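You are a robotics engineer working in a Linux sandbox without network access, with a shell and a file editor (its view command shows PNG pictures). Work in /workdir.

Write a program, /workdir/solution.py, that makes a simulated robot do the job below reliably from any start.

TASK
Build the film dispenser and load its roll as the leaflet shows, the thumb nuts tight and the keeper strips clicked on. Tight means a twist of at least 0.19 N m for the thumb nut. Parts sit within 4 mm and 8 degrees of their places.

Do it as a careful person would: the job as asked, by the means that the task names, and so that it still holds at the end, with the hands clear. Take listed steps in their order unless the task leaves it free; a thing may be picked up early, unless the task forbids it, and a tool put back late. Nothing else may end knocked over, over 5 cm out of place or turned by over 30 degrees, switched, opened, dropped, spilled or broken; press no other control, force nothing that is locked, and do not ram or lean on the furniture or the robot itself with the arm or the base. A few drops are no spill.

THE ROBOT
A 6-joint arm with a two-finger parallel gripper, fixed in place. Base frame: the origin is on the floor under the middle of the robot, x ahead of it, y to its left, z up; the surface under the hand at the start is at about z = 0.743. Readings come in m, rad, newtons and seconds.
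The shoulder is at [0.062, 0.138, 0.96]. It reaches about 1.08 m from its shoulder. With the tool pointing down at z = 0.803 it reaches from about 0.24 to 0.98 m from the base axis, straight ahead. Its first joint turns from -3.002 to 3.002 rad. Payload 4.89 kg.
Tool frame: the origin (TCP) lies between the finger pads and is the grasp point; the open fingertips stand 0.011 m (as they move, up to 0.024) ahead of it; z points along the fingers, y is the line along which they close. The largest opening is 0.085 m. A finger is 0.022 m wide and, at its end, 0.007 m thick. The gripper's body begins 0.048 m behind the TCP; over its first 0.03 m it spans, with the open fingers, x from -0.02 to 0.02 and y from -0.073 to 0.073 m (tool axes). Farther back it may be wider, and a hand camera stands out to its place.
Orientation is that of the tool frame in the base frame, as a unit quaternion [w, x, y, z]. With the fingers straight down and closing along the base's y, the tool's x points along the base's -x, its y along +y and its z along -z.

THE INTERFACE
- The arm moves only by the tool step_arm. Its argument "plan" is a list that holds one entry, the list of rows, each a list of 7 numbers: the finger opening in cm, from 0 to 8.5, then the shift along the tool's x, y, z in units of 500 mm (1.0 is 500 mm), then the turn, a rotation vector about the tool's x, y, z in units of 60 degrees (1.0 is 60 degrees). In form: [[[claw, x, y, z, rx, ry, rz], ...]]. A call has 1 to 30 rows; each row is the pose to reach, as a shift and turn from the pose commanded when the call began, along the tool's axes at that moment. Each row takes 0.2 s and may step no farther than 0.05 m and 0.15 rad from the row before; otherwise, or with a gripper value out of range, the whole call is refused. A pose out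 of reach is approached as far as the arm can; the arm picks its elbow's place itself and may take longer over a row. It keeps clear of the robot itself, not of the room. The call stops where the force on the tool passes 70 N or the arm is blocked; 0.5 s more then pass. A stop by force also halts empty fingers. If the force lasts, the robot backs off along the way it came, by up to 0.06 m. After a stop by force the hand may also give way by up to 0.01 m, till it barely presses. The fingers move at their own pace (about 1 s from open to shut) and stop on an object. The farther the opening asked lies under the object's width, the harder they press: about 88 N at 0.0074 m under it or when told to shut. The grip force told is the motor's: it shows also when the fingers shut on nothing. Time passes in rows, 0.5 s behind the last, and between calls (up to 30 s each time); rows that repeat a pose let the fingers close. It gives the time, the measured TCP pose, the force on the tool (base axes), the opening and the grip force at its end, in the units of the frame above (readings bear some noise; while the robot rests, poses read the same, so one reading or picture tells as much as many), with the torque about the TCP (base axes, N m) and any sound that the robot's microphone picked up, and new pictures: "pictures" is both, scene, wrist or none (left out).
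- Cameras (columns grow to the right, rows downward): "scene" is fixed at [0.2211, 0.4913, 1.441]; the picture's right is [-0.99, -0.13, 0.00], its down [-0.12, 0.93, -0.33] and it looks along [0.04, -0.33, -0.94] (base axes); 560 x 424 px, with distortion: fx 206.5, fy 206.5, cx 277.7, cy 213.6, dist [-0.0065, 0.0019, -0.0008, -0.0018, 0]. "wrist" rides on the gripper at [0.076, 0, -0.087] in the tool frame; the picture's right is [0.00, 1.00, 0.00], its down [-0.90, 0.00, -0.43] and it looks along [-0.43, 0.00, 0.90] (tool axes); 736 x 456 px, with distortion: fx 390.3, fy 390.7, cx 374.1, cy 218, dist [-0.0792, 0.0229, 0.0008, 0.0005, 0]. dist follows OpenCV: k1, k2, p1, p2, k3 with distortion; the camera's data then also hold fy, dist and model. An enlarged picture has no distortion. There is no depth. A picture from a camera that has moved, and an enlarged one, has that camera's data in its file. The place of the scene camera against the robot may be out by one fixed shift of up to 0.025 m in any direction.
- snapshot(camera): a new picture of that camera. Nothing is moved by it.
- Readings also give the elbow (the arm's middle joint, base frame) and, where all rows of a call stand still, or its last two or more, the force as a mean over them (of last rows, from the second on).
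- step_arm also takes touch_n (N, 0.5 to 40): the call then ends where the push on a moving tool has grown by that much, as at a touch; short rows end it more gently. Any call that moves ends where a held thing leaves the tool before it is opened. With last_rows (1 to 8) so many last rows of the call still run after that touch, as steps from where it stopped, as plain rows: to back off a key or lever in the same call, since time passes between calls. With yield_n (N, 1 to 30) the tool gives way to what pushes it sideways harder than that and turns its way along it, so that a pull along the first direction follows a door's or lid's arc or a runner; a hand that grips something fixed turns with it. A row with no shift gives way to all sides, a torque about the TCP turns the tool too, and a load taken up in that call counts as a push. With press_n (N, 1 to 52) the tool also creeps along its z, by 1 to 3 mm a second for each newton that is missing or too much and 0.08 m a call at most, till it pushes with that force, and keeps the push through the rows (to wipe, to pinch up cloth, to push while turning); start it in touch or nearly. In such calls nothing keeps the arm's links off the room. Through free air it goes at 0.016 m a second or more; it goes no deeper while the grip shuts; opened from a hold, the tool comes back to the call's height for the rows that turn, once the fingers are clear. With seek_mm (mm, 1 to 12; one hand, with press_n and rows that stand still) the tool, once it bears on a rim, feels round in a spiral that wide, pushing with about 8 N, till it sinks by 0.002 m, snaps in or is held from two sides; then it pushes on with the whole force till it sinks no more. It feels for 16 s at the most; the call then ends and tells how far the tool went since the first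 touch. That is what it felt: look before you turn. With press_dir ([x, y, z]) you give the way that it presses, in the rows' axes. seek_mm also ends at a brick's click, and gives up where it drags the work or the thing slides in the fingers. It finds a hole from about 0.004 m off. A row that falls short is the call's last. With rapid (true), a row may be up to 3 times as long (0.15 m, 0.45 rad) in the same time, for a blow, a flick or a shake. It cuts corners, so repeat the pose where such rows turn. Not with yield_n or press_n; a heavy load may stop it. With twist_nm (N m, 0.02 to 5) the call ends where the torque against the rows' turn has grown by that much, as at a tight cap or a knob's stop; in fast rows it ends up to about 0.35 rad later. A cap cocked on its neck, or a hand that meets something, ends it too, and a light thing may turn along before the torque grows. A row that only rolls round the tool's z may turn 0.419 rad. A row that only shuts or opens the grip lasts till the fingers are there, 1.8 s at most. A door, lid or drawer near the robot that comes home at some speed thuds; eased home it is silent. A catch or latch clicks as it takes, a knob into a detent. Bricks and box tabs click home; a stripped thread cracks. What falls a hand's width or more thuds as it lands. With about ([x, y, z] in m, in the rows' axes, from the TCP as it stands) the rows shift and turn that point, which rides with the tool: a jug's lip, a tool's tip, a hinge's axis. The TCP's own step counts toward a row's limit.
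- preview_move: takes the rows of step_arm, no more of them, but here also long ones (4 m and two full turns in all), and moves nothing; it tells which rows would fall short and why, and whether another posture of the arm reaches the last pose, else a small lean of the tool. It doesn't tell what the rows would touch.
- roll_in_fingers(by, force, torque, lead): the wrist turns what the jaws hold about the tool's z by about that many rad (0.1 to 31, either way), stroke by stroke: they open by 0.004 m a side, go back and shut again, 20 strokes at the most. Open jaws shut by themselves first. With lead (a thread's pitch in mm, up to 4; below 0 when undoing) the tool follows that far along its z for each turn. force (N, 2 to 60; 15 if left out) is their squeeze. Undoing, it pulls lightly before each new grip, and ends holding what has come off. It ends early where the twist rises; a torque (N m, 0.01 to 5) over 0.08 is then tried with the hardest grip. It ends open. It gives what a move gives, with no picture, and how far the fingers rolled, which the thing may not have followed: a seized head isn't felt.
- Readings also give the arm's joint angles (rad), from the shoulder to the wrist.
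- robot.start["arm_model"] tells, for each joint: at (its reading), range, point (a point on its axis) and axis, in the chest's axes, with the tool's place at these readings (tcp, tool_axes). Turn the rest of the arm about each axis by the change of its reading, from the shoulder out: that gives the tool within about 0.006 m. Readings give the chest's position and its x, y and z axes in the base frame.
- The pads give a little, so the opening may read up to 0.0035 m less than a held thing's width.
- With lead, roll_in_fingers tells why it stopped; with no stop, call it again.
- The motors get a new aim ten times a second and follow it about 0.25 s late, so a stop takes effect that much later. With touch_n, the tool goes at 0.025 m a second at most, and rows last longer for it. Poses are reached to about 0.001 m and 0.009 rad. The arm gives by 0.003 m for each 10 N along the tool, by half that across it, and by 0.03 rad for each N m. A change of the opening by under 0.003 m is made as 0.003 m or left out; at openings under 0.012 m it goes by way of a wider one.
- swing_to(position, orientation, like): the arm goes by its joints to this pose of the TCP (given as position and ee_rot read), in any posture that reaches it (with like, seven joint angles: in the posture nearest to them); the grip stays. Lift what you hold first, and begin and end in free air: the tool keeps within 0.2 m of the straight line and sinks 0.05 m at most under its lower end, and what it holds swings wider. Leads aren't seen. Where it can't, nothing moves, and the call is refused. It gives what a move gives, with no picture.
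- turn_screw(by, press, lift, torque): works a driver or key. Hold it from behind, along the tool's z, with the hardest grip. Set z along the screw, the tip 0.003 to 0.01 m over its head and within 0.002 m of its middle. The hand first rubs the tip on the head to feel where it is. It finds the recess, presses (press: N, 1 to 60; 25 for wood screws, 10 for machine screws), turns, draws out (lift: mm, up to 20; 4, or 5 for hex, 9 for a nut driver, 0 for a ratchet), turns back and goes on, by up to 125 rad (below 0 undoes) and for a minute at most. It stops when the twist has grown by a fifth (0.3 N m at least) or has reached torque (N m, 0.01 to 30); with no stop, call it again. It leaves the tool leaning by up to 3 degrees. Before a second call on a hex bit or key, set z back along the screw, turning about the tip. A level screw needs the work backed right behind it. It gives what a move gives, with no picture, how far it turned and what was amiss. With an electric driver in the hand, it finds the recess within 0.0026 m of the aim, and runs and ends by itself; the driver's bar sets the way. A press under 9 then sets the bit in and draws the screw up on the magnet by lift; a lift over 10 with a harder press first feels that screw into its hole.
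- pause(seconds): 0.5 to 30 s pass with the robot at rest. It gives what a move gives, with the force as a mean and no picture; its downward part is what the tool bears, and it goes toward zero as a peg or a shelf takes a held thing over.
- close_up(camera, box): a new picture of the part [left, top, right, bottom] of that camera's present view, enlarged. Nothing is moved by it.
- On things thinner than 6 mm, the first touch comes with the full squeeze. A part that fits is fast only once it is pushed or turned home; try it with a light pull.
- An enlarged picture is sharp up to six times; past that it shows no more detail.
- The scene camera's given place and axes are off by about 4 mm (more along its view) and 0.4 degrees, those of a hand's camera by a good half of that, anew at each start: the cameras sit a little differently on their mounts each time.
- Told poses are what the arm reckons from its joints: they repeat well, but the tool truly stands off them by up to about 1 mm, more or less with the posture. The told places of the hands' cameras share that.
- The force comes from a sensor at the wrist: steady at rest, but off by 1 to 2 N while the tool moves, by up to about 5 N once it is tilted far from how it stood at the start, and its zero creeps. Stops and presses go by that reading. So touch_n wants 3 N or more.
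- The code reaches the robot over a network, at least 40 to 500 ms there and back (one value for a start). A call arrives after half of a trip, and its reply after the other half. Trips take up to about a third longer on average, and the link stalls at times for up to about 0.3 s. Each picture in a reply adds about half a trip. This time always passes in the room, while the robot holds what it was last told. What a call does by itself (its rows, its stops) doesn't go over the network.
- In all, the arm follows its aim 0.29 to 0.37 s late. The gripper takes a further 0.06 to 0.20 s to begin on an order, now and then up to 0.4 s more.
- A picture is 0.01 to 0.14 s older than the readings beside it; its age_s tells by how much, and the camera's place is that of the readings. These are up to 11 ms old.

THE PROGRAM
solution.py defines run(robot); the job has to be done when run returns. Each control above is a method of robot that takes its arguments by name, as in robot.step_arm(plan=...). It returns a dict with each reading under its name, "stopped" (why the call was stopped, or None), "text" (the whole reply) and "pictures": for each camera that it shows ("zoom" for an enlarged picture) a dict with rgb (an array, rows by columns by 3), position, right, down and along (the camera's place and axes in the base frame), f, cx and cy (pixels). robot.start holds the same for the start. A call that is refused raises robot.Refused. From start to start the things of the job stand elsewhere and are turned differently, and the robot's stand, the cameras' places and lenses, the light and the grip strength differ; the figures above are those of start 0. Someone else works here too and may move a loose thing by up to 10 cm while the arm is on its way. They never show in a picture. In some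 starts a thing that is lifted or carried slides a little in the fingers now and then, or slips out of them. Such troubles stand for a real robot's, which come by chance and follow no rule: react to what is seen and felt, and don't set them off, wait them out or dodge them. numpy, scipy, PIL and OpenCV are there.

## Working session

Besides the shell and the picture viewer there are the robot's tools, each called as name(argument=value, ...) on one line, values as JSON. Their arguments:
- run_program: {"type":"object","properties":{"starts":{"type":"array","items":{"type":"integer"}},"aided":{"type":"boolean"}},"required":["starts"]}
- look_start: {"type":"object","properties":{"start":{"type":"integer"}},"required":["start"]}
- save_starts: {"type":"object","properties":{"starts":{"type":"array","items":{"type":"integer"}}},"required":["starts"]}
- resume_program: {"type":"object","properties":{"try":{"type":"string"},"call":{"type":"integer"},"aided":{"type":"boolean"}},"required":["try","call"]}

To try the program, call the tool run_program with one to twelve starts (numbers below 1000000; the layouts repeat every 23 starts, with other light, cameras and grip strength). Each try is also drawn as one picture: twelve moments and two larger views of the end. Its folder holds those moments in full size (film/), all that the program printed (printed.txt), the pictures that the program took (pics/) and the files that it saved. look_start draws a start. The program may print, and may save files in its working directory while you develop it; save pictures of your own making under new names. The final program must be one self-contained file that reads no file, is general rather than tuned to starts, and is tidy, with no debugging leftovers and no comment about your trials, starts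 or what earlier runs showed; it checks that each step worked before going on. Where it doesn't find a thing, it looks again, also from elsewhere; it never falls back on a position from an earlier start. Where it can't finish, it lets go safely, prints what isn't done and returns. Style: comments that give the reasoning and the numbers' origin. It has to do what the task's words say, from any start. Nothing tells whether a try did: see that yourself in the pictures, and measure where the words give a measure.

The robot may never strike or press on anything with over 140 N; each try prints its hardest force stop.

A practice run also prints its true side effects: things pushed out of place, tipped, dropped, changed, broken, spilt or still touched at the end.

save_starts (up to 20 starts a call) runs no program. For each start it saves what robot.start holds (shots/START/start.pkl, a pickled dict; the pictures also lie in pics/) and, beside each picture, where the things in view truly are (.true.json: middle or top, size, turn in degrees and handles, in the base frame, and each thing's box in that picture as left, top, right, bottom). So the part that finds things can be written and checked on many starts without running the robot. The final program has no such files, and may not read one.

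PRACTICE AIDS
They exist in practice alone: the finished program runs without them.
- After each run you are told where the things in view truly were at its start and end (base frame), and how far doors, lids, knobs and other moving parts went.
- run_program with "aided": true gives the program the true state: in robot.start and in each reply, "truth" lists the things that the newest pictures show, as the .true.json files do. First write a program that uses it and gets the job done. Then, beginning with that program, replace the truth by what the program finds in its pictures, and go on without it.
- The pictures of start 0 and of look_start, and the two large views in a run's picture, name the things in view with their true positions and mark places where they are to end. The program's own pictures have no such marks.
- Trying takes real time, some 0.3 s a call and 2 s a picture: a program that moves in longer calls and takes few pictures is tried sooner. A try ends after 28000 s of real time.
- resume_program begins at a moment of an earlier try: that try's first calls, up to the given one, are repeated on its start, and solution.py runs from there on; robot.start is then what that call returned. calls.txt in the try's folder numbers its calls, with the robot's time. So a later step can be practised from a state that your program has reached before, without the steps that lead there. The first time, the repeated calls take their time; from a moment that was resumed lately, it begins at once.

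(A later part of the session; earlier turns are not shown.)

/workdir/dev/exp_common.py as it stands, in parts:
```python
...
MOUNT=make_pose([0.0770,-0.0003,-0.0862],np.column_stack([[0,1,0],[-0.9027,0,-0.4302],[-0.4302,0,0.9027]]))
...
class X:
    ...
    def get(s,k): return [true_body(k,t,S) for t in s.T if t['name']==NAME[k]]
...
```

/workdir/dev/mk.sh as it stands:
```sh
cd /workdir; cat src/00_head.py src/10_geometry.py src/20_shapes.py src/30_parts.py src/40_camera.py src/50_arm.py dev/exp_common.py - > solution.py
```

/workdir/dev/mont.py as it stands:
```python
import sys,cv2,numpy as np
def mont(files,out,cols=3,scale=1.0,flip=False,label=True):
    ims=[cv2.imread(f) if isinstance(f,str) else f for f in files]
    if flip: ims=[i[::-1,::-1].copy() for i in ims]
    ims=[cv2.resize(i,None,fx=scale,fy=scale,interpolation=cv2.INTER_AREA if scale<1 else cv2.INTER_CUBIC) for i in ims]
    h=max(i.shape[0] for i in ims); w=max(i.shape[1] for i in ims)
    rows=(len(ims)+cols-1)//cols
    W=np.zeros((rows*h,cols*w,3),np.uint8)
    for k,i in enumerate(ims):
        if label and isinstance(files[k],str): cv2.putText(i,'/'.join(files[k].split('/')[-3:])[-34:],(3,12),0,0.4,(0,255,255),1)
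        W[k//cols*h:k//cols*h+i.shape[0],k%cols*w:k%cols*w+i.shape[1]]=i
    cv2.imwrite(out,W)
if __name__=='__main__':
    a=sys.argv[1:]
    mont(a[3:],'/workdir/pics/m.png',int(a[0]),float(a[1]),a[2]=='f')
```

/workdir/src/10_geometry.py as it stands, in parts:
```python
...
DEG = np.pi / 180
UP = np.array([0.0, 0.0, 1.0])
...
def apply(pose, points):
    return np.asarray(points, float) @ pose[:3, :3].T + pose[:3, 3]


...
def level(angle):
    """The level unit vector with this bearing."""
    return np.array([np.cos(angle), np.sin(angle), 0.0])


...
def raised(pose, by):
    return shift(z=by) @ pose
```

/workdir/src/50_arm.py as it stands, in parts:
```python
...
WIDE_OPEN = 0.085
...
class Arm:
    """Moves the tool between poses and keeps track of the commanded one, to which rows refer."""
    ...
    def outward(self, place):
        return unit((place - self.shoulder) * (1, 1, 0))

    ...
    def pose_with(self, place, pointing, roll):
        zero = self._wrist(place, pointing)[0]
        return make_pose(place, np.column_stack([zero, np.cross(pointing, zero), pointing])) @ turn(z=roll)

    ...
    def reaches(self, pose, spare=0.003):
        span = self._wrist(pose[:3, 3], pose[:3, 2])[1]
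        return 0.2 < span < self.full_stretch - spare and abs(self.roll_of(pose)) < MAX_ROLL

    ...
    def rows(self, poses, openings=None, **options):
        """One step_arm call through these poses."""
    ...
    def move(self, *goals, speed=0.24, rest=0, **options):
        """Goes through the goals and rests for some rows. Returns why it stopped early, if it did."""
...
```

resume_program(try="022_start0", call=225, aided=true)

```text
start 0: the program ran to its end; ended at 561 s after 64 calls; force stops 0; side effects: none; picture: runs/023_start0/film.png
truly, at the start (base frame, m): dispenser base middle [0.573, 0.339, 0.758], turned -47.0 degrees; side cheek middle [0.459, 0.551, 0.764], turned -130.0 degrees; side cheek middle [0.445, 0.708, 0.764], turned -57.0 degrees; cradle roller middle [0.792, 0.083, 0.764], turned -45.0 degrees; guide bar middle [0.717, 0.007, 0.759], turned -45.0 degrees; cradle roller middle [0.835, 0.127, 0.764], turned -45.0 degrees; guide bar middle [0.752, 0.043, 0.759], turned -45.0 degrees; narrow film roll middle [0.793, 0.375, 0.764], turned -48.0 degrees; dish post middle [0.388, 0.749, 0.761], turned 160.0 degrees; cup dish middle [0.319, 0.371, 0.754], turned -36.0 degrees; thumb nut middle [0.28, 0.695, 0.751], turned -57.0 degrees; thumb nut middle [0.284, 0.456, 0.751], turned 172.0 degrees; thumb nut middle [0.573, 0.597, 0.751], turned 11.0 degrees; thumb nut middle [0.217, 0.521, 0.751], turned 29.0 degrees; keeper strip middle [0.314, 0.571, 0.749], turned 132.0 degrees; keeper strip middle [0.538, 0.147, 0.749], turned 35.0 degrees
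truly, at the end (base frame, m): dispenser base middle [0.573, 0.339, 0.758], turned -47.0 degrees; side cheek middle [0.677, 0.283, 0.775], turned -47.0 degrees; side cheek middle [0.523, 0.446, 0.775], turned 133.0 degrees; cradle roller middle [0.615, 0.378, 0.777], turned -47.0 degrees; guide bar middle [0.637, 0.398, 0.783], turned -47.0 degrees; cradle roller middle [0.586, 0.35, 0.777], turned -47.0 degrees; guide bar middle [0.752, 0.043, 0.759], turned -45.0 degrees; narrow film roll middle [0.6, 0.364, 0.802], turned -47.0 degrees; dish post middle [0.523, 0.293, 0.771], turned 119.0 degrees; cup dish middle [0.523, 0.293, 0.794], turned -55.0 degrees; thumb nut middle [0.28, 0.695, 0.751], turned -57.0 degrees; thumb nut middle [0.491, 0.435, 0.766], turned -35.0 degrees; thumb nut middle [0.573, 0.597, 0.751], turned 11.0 degrees; thumb nut middle [0.217, 0.521, 0.751], turned 29.0 degrees; keeper strip middle [0.541, 0.427, 0.798], turned 133.0 degrees; keeper strip middle [0.659, 0.302, 0.798], turned 133.0 degrees
 [-0.01, -0.08, 0.0] w 0.0165 40.8 q6 -0.01 []
   pic 3 [('post', 0.84, [-0.6, 0.5, -0.6, 0.0, 0.0, 0.0]), ('base', 0.79, [-0.6, -0.4, -0.1, 0.0, 0.0, -1.5]), ('cheek', 0.45, [-0.4, 0.5, 0.0, 0.0, 0.0, 2.6])]
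[523.34 292.35 793.68]
down 499.7 31 [523.9 292.7 795.6] F [-0.18  0.37  0.01] M [-0.03, 0.0, 0.01] w 0.0165 41.2 q6 0.023 ["stopped in row 9: the force on the tool changed by as much as was asked; the commanded pose now lies on the row's line, as far along as the tool got"]
press 501.4 34 [523.9 292.8 793.4] F [0.94 1.98 4.5 ] M [0.01, -0.07, 0.0] w 0.0165 41.1 q6 0.023 []
press 503.1 37 [523.9 292.8 793.4] F [-1.35  1.58 14.24] M [-0.02, -0.03, -0.01] w 0.0165 41.2 q6 0.023 []
press 504.9 39 [524.4 292.8 791.5] F [-3.9  -0.26 26.43] M [-0.02, 0.05, 0.02] w 0.0165 41.4 q6 0.021 []
press 506.6 42 [524.7 292.7 788.5] F [-4.9   0.42 39.66] M [0.13, 0.39, 0.14] w 0.0165 40.9 q6 0.023 []
pull 510.1 47 [524.4 293.1 790.3] F [ 2.14  1.41 -0.27] M [0.08, -0.21, 0.01] w 0.0165 41.0 q6 0.023 []
   truth [([0.523, 0.292, 0.771], 119.0, 0)]
   pic 4 [('post', 0.73, [0.4, 0.2, -0.2, -13.1, 5.1, 0.0])]
   pic 5 [('dish', 0.95, [0.3, 0.1, -0.1, 0.0, 0.0, 0.0])]
at grasp 527.1 61 [319.3 371.3 765.3] F [ 0.03 -0.23  0.07] M [-0.03, -0.02, 0.01] w 0.0851 0.1 q6 0.058 []
shut 529.5 62 [319.3 371.4 765.6] F [-0.01 -0.18  0.38] M [-0.02, -0.01, 0.01] w 0.0708 40.7 q6 0.058 []
   pic 6 [('dish', 0.86, [-0.4, 0.2, 0.0, 0.0, 0.0, 0.0]), ('base', 0.78, [0.2, -0.1, 0.1, 0.0, 0.0, 0.2]), ('cheek', 0.24, [-0.1, -1.3, -0.4, 0.0, 0.0, -4.8]), ('cheek', 0.58, [-0.6, 0.2, 0.0, 0.0, 0.0, 2.3])]
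[523.79 292.57 804.66]
down 541.8 71 [523.4 292.6 805.7] F [-0.53  0.04  0.77] M [-0.03, -0.07, 0.0] w 0.0708 40.5 q6 0.03 ["stopped in row 7: the force on the tool changed by as much as was asked; the commanded pose now lies on the row's line, as far along as the tool got"]
press 543.5 75 [523.5 292.7 805.7] F [-1.58 -0.35  5.32] M [-0.03, -0.02, 0.02] w 0.0708 40.7 q6 0.03 []
press 545.2 78 [523.7 292.8 805.6] F [-3.21 -0.92 13.75] M [-0.08, 0.07, 0.01] w 0.0708 41.3 q6 0.03 []
press 547.0 81 [525.1 293.3 804.4] F [-3.69 -1.23 25.88] M [-0.07, -0.02, 0.03] w 0.0708 41.7 q6 0.028 []
press 548.8 85 [525.  293.  802.7] F [-5.7  -2.5  40.41] M [-0.11, 0.04, 0.03] w 0.0708 42.6 q6 0.028 []
pull 552.2 92 [523.8 293.1 804.9] F [-0.63  0.13  0.03] M [-0.03, -0.05, 0.01] w 0.0708 41.0 q6 0.028 []
   truth [([0.523, 0.293, 0.794], -55.0, 0)]
   pic 7 [('dish', 0.89, [0.0, 0.5, 0.7, 3.6, -2.2, 0.0])]
```

```bash
cd /workdir; cut -c1-230 runs/023_start0/printed.txt | head -24
```

```text
   pic 0 [('roll', 0.92, [0.1, 0.4, -0.0, 0.0, 0.0, 5.1])]
at grasp 461.7 6 [780.6 377.7 781. ] F [0.1  0.   0.12] M [0.01, 0.08, 0.09] w 0.0521 0.1 q6 1.131 []
shut 464.0 8 [780.5 377.7 781.1] F [-0.13 -0.11  0.19] M [-0.03, 0.01, 0.08] w 0.042 25.1 q6 1.131 []
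   pic 1 [('roll', 0.82, [0.2, 0.1, 0.3, 0.0, -1.6, 0.6]), ('base', 0.88, [0.4, 0.0, -0.1, 0.0, 0.0, 3.4]), ('cheek', 0.46, [0.0, -0.2, -0.1, 0.0, 0.0, -0.5])]
[593.15 372.   820.4 ]
down 471.8 14 [593.4 372.3 822.2] F [-0.69 -0.92  0.65] M [0.02, -0.03, 0.06] w 0.042 25.7 q6 1.227 ["stopped in row 9: the force on the tool changed by as much as was asked; the commanded pose now lies on the row's line, as far a
   truth [([0.6, 0.364, 0.803], -47.0, 25)]
   pic 2 [('post', 0.93, [0.8, 0.9, -0.3, 0.0, 0.0, 0.0])]
at grasp 487.8 22 [388.5 750.2 783.2] F [-0.04 -0.07 -0.01] M [0.0, -0.04, 0.01] w 0.0328 0.1 q6 -0.01 []
shut 490.2 23 [388.6 750.1 783.3] F [-0.13  0.07  0.01] M [-0.01, -0.08, 0.0] w 0.0165 40.8 q6 -0.01 []
   pic 3 [('post', 0.84, [-0.6, 0.5, -0.6, 0.0, 0.0, 0.0]), ('base', 0.79, [-0.6, -0.4, -0.1, 0.0, 0.0, -1.5]), ('cheek', 0.45, [-0.4, 0.5, 0.0, 0.0, 0.0, 2.6])]
[523.34 292.35 793.68]
down 499.7 31 [523.9 292.7 795.6] F [-0.18  0.37  0.01] M [-0.03, 0.0, 0.01] w 0.0165 41.2 q6 0.023 ["stopped in row 9: the force on the tool changed by as much as was asked; the commanded pose now lies on the row's line, as far a
press 501.4 34 [523.9 292.8 793.4] F [0.94 1.98 4.5 ] M [0.01, -0.07, 0.0] w 0.0165 41.1 q6 0.023 []
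press 503.1 37 [523.9 292.8 793.4] F [-1.35  1.58 14.24] M [-0.02, -0.03, -0.01] w 0.0165 41.2 q6 0.023 []
press 504.9 39 [524.4 292.8 791.5] F [-3.9  -0.26 26.43] M [-0.02, 0.05, 0.02] w 0.0165 41.4 q6 0.021 []
press 506.6 42 [524.7 292.7 788.5] F [-4.9   0.42 39.66] M [0.13, 0.39, 0.14] w 0.0165 40.9 q6 0.023 []
pull 510.1 47 [524.4 293.1 790.3] F [ 2.14  1.41 -0.27] M [0.08, -0.21, 0.01] w 0.0165 41.0 q6 0.023 []
   truth [([0.523, 0.292, 0.771], 119.0, 0)]
   pic 4 [('post', 0.73, [0.4, 0.2, -0.2, -13.1, 5.1, 0.0])]
   pic 5 [('dish', 0.95, [0.3, 0.1, -0.1, 0.0, 0.0, 0.0])]
at grasp 527.1 61 [319.3 371.3 765.3] F [ 0.03 -0.23  0.07] M [-0.03, -0.02, 0.01] w 0.0851 0.1 q6 0.058 []
shut 529.5 62 [319.3 371.4 765.6] F [-0.01 -0.18  0.38] M [-0.02, -0.01, 0.01] w 0.0708 40.7 q6 0.058 []
   pic 6 [('dish', 0.86, [-0.4, 0.2, 0.0, 0.0, 0.0, 0.0]), ('base', 0.78, [0.2, -0.1, 0.1, 0.0, 0.0, 0.2]), ('cheek', 0.24, [-0.1, -1.3, -0.4, 0.0, 0.0, -4.8]), ('cheek', 0.58, [-0.6, 0.2, 0.0, 0.0, 0.0, 2.3])]
```

View /workdir/runs/023_start0/film.png

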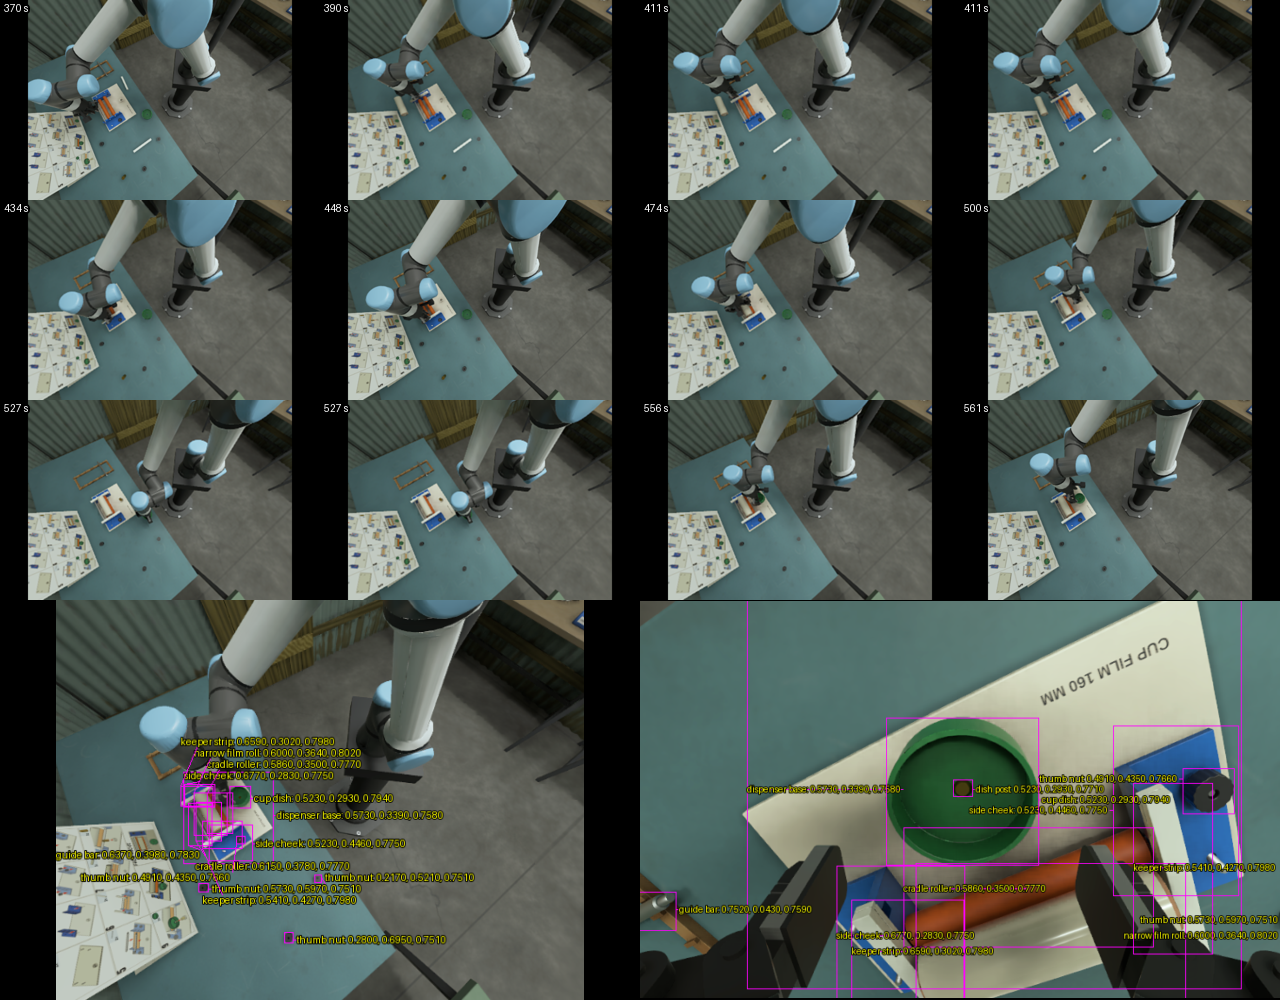

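```bash
cd /workdir; python3 dev/mont.py 2 1 f runs/023_start0/o0{1,3,4,6,7}.png runs/022_start0/o04.png
```

```text
(no output)
```

View /workdir/pics/m.png

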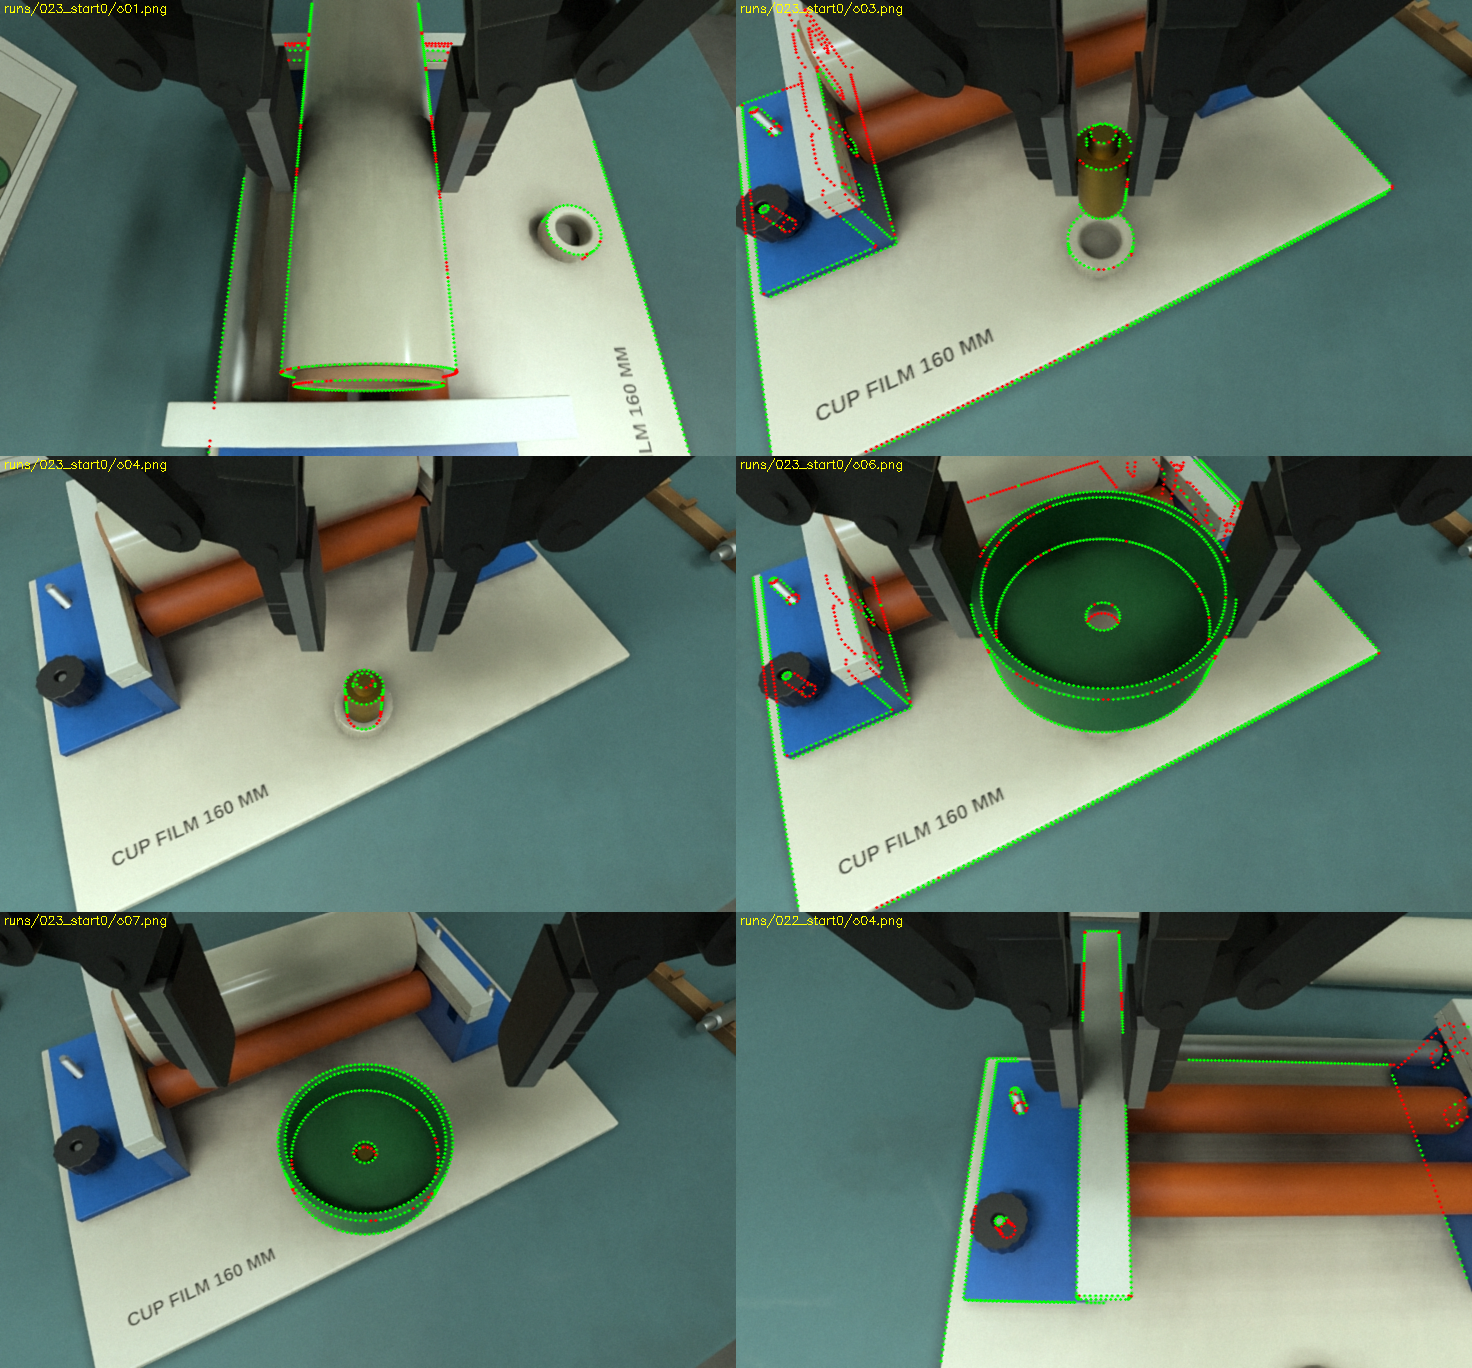

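```bash
cd /workdir; cat runs/023_start0/pics/$(ls runs/023_start0/pics | grep json | tail -1) | head -c 700; ls runs/023_start0/pics | tail -3; python3 - <<'EOF'
import json
B={}
for s in range(23):
    t=[x for f in ('scene','wrist') for x in json.load(open(f'/workdir/shots/{s}/pics/000_{f}.true.json'))['things'] if x['name']=='dispenser base']
    B[s]=(t[0]['centre'][0],t[0]['centre'][1],t[0]['yaw'],t[0]['foot_top_z'][0]) if t else None
print(B)
open('/workdir/dev/bases.txt','w').write(repr(B))
EOF
sh dev/mk.sh <<EOF
BASES=$(cat dev/bases.txt)
def view_pose(a,target,distance,roll=0,lean=0):
    for lean in np.arange(lean,0.8,0.1):
        pointing=np.sin(lean)*a.outward(target)-np.cos(lean)*UP
        place=target
        for _ in range(3):
            pose=a.pose_with(place,pointing,roll)
            place=place+target-apply(pose@MOUNT,(0,0,distance))
        if a.reaches(pose,0.01): return pose
def run(robot):
    a=Arm(robot); a.opening=WIDE_OPEN; log=[]; T=list(robot.start['truth'])
    def shot(tag,zoom=False):
        r=robot.close_up(camera='wrist',box=[100,20,636,352]) if zoom else robot.snapshot(camera='wrist')
        d=dict(r['pictures']['zoom' if zoom else 'wrist']); d['rgb']=cv2.imencode('.png',np.asarray(d['rgb']))[1]
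        log.append((tag,d,a.pose,r.get('truth'))); T.extend(r.get('truth') or [])
    for az in (-40,-5,30,60):
        a.move(a.pose_with(a.shoulder*(1,1,0)+0.45*level(az*DEG)+1.10*UP,-UP,0),rest=1); shot('sweep')
    b=[t for t in T if t['name']=='dispenser base'][-1]
    c=np.array([*b['centre'][:2],0.753]); ex=level(b['yaw']*DEG)
    if np.cross(ex,a.outward(c))[2]<0: ex=-ex
    for roll,dist,lean in ((0,.42,0),(85,.3,0),(155,.28,0),(0,.22,.25),(-85,.3,0)):
        p=view_pose(a,c,dist,roll*DEG,lean)
        if p is not None: a.move(p,rest=2); shot('cal'); shot('calz',True)
    p=a.pose_with(c+0.045*UP,-UP,0); a.opening=0
    a.move(raised(p,0.03),p,rest=2); a.move(raised(p,-0.04),speed=0.015,touch_n=4); z=a.place[2]; f=a.force
    a.rows([a.commanded]*3,press_n=4); log.append(('touch',z,a.pose,(f,a.force)))
    a.move(raised(p,0.1)); a.opening=WIDE_OPEN; a.move(view_pose(a,c,0.45))
    for x in (-.42,-.2,.0,.2,.42):
        a.move(view_pose(a,c+x*ex,0.45),rest=1); shot('survey')
    pickle.dump(log,open('log.pkl','wb'))
EOF
```

```text
{"position": [0.4492, 0.2708, 0.9517], "right": [-0.288, 0.9576, -0.0036], "down": [0.8644, 0.2616, 0.4295], "along": [0.4122, 0.1206, -0.9031], "f": 390.3, "cx": 374.1, "cy": 218.0, "fy": 390.7, "dist": [-0.0792, 0.0229, 0.0008, 0.0005, 0], "model": "radial", "age_s": 0.04}339_wrist.png
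340_wrist.json
340_wrist.png
{0: (0.573, 0.339, -47.0, 0.743), 1: (0.599, 0.331, -48.0, 0.732), 2: (0.635, 0.281, -51.0, 0.743), 3: (0.606, 0.461, -36.0, 0.743), 4: (0.633, 0.393, -49.0, 0.743), 5: (0.704, 0.384, -35.0, 0.731), 6: (0.585, 0.418, -45.0, 0.733), 7: (0.72, 0.344, -51.0, 0.743), 8: (0.634, 0.362, -47.0, 0.743), 9: (0.666, 0.344, 123.0, 0.738), 10: (0.731, 0.51, 134.0, 0.744), 11: (0.698, 0.249, -39.0, 0.737), 12: (0.683, 0.222, -49.0, 0.741), 13: (0.61, -0.298, -128.0, 0.746), 14: (0.668, 0.339, -40.0, 0.731), 15: (0.574, 0.412, -44.0, 0.739), 16: (0.699, 0.414, -42.0, 0.734), 17: (0.648, 0.358, -38.0, 0.741), 18: (0.717, 0.339, -42.0, 0.744), 19: (0.665, 0.316, -50.0, 0.733), 20: (0.65, 0.324, -53.0, 0.748), 21: (0.668, 0.401, -42.0, 0.736), 22: (0.62, 0.316, -55.0, 0.738)}
```

run_program(starts=[115,116], aided=true)

```text
start 115: the program ran to its end; ended at 61 s after 39 calls; force stops 0; side effects: none; picture: runs/024_start115/film.png
truly, at the start (base frame, m): dispenser base middle [0.573, 0.339, 0.758], turned -47.0 degrees; side cheek middle [0.459, 0.551, 0.764], turned -130.0 degrees; side cheek middle [0.445, 0.708, 0.764], turned -57.0 degrees; cradle roller middle [0.792, 0.083, 0.764], turned -45.0 degrees; guide bar middle [0.717, 0.007, 0.759], turned -45.0 degrees; cradle roller middle [0.835, 0.127, 0.764], turned -45.0 degrees; guide bar middle [0.752, 0.043, 0.759], turned -45.0 degrees; narrow film roll middle [0.793, 0.375, 0.764], turned -48.0 degrees; cup dish middle [0.319, 0.371, 0.754], turned -36.0 degrees; thumb nut middle [0.28, 0.695, 0.751], turned -57.0 degrees; thumb nut middle [0.284, 0.456, 0.751], turned 172.0 degrees; thumb nut middle [0.573, 0.597, 0.751], turned 11.0 degrees; thumb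 nut middle [0.217, 0.521, 0.751], turned 29.0 degrees; keeper strip middle [0.314, 0.571, 0.749], turned 132.0 degrees; keeper strip middle [0.538, 0.147, 0.749], turned 35.0 degrees; roller rest middle [0.807, 0.099, 0.75], turned -45.0 degrees
truly, at the end (base frame, m): dispenser base middle [0.573, 0.339, 0.758], turned -47.0 degrees; side cheek middle [0.459, 0.551, 0.764], turned -130.0 degrees; side cheek middle [0.445, 0.708, 0.764], turned -57.0 degrees; cradle roller middle [0.792, 0.083, 0.764], turned -45.0 degrees; guide bar middle [0.717, 0.007, 0.759], turned -45.0 degrees; cradle roller middle [0.835, 0.127, 0.764], turned -45.0 degrees; guide bar middle [0.752, 0.043, 0.759], turned -45.0 degrees; narrow film roll middle [0.793, 0.375, 0.764], turned -48.0 degrees; cup dish middle [0.319, 0.371, 0.754], turned -36.0 degrees; thumb nut middle [0.28, 0.695, 0.751], turned -57.0 degrees; thumb nut middle [0.284, 0.456, 0.751], turned 172.0 degrees; thumb nut middle [0.573, 0.597, 0.751], turned 11.0 degrees; thumb nut middle [0.217, 0.521, 0.751], turned 29.0 degrees; keeper strip middle [0.314, 0.571, 0.749], turned 132.0 degrees; keeper strip middle [0.538, 0.147, 0.749], turned 35.0 degrees; roller rest middle [0.807, 0.099, 0.75], turned -45.0 degrees

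start 116: the program ran to its end; ended at 49 s after 39 calls; force stops 0; side effects: none; picture: runs/024_start116/film.png
truly, at the start (base frame, m): dispenser base middle [0.599, 0.331, 0.748], turned -48.0 degrees; side cheek middle [0.472, 0.55, 0.755], turned 124.0 degrees; side cheek middle [0.429, 0.728, 0.755], turned -137.0 degrees; cradle roller middle [0.795, 0.115, 0.754], turned -45.0 degrees; guide bar middle [0.646, 0.031, 0.739], turned 126.0 degrees; cradle roller middle [0.884, 0.105, 0.753], turned -43.0 degrees; guide bar middle [0.776, 0.043, 0.749], turned -63.0 degrees; narrow film roll middle [0.935, 0.27, 0.758], turned 27.0 degrees; dish post middle [0.169, 0.606, 0.751], turned 145.0 degrees; cup dish middle [0.294, 0.535, 0.744], turned 40.0 degrees; thumb nut middle [0.303, 0.423, 0.741], turned 65.0 degrees; thumb nut middle [0.385, 0.595, 0.741], turned 141.0 degrees; thumb nut middle [0.36, 0.65, 0.741], turned -81.0 degrees; thumb nut middle [0.424, 0.438, 0.741], turned 121.0 degrees; keeper strip middle [0.367, 0.292, 0.739], turned 43.0 degrees; keeper strip middle [0.511, 0.169, 0.739], turned -130.0 degrees
truly, at the end (base frame, m): dispenser base middle [0.599, 0.331, 0.748], turned -48.0 degrees; side cheek middle [0.472, 0.55, 0.755], turned 124.0 degrees; side cheek middle [0.429, 0.728, 0.755], turned -137.0 degrees; cradle roller middle [0.795, 0.115, 0.754], turned -45.0 degrees; guide bar middle [0.646, 0.031, 0.739], turned 126.0 degrees; cradle roller middle [0.884, 0.105, 0.753], turned -43.0 degrees; guide bar middle [0.776, 0.043, 0.749], turned -63.0 degrees; narrow film roll middle [0.935, 0.27, 0.758], turned 27.0 degrees; dish post middle [0.169, 0.606, 0.751], turned 145.0 degrees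; cup dish middle [0.294, 0.535, 0.744], turned 40.0 degrees; thumb nut middle [0.303, 0.423, 0.741], turned 65.0 degrees; thumb nut middle [0.385, 0.595, 0.741], turned 141.0 degrees; thumb nut middle [0.36, 0.65, 0.741], turned -81.0 degrees; thumb nut middle [0.424, 0.438, 0.741], turned 121.0 degrees; keeper strip middle [0.367, 0.292, 0.739], turned 43.0 degrees; keeper strip middle [0.511, 0.169, 0.739], turned -130.0 degrees
```

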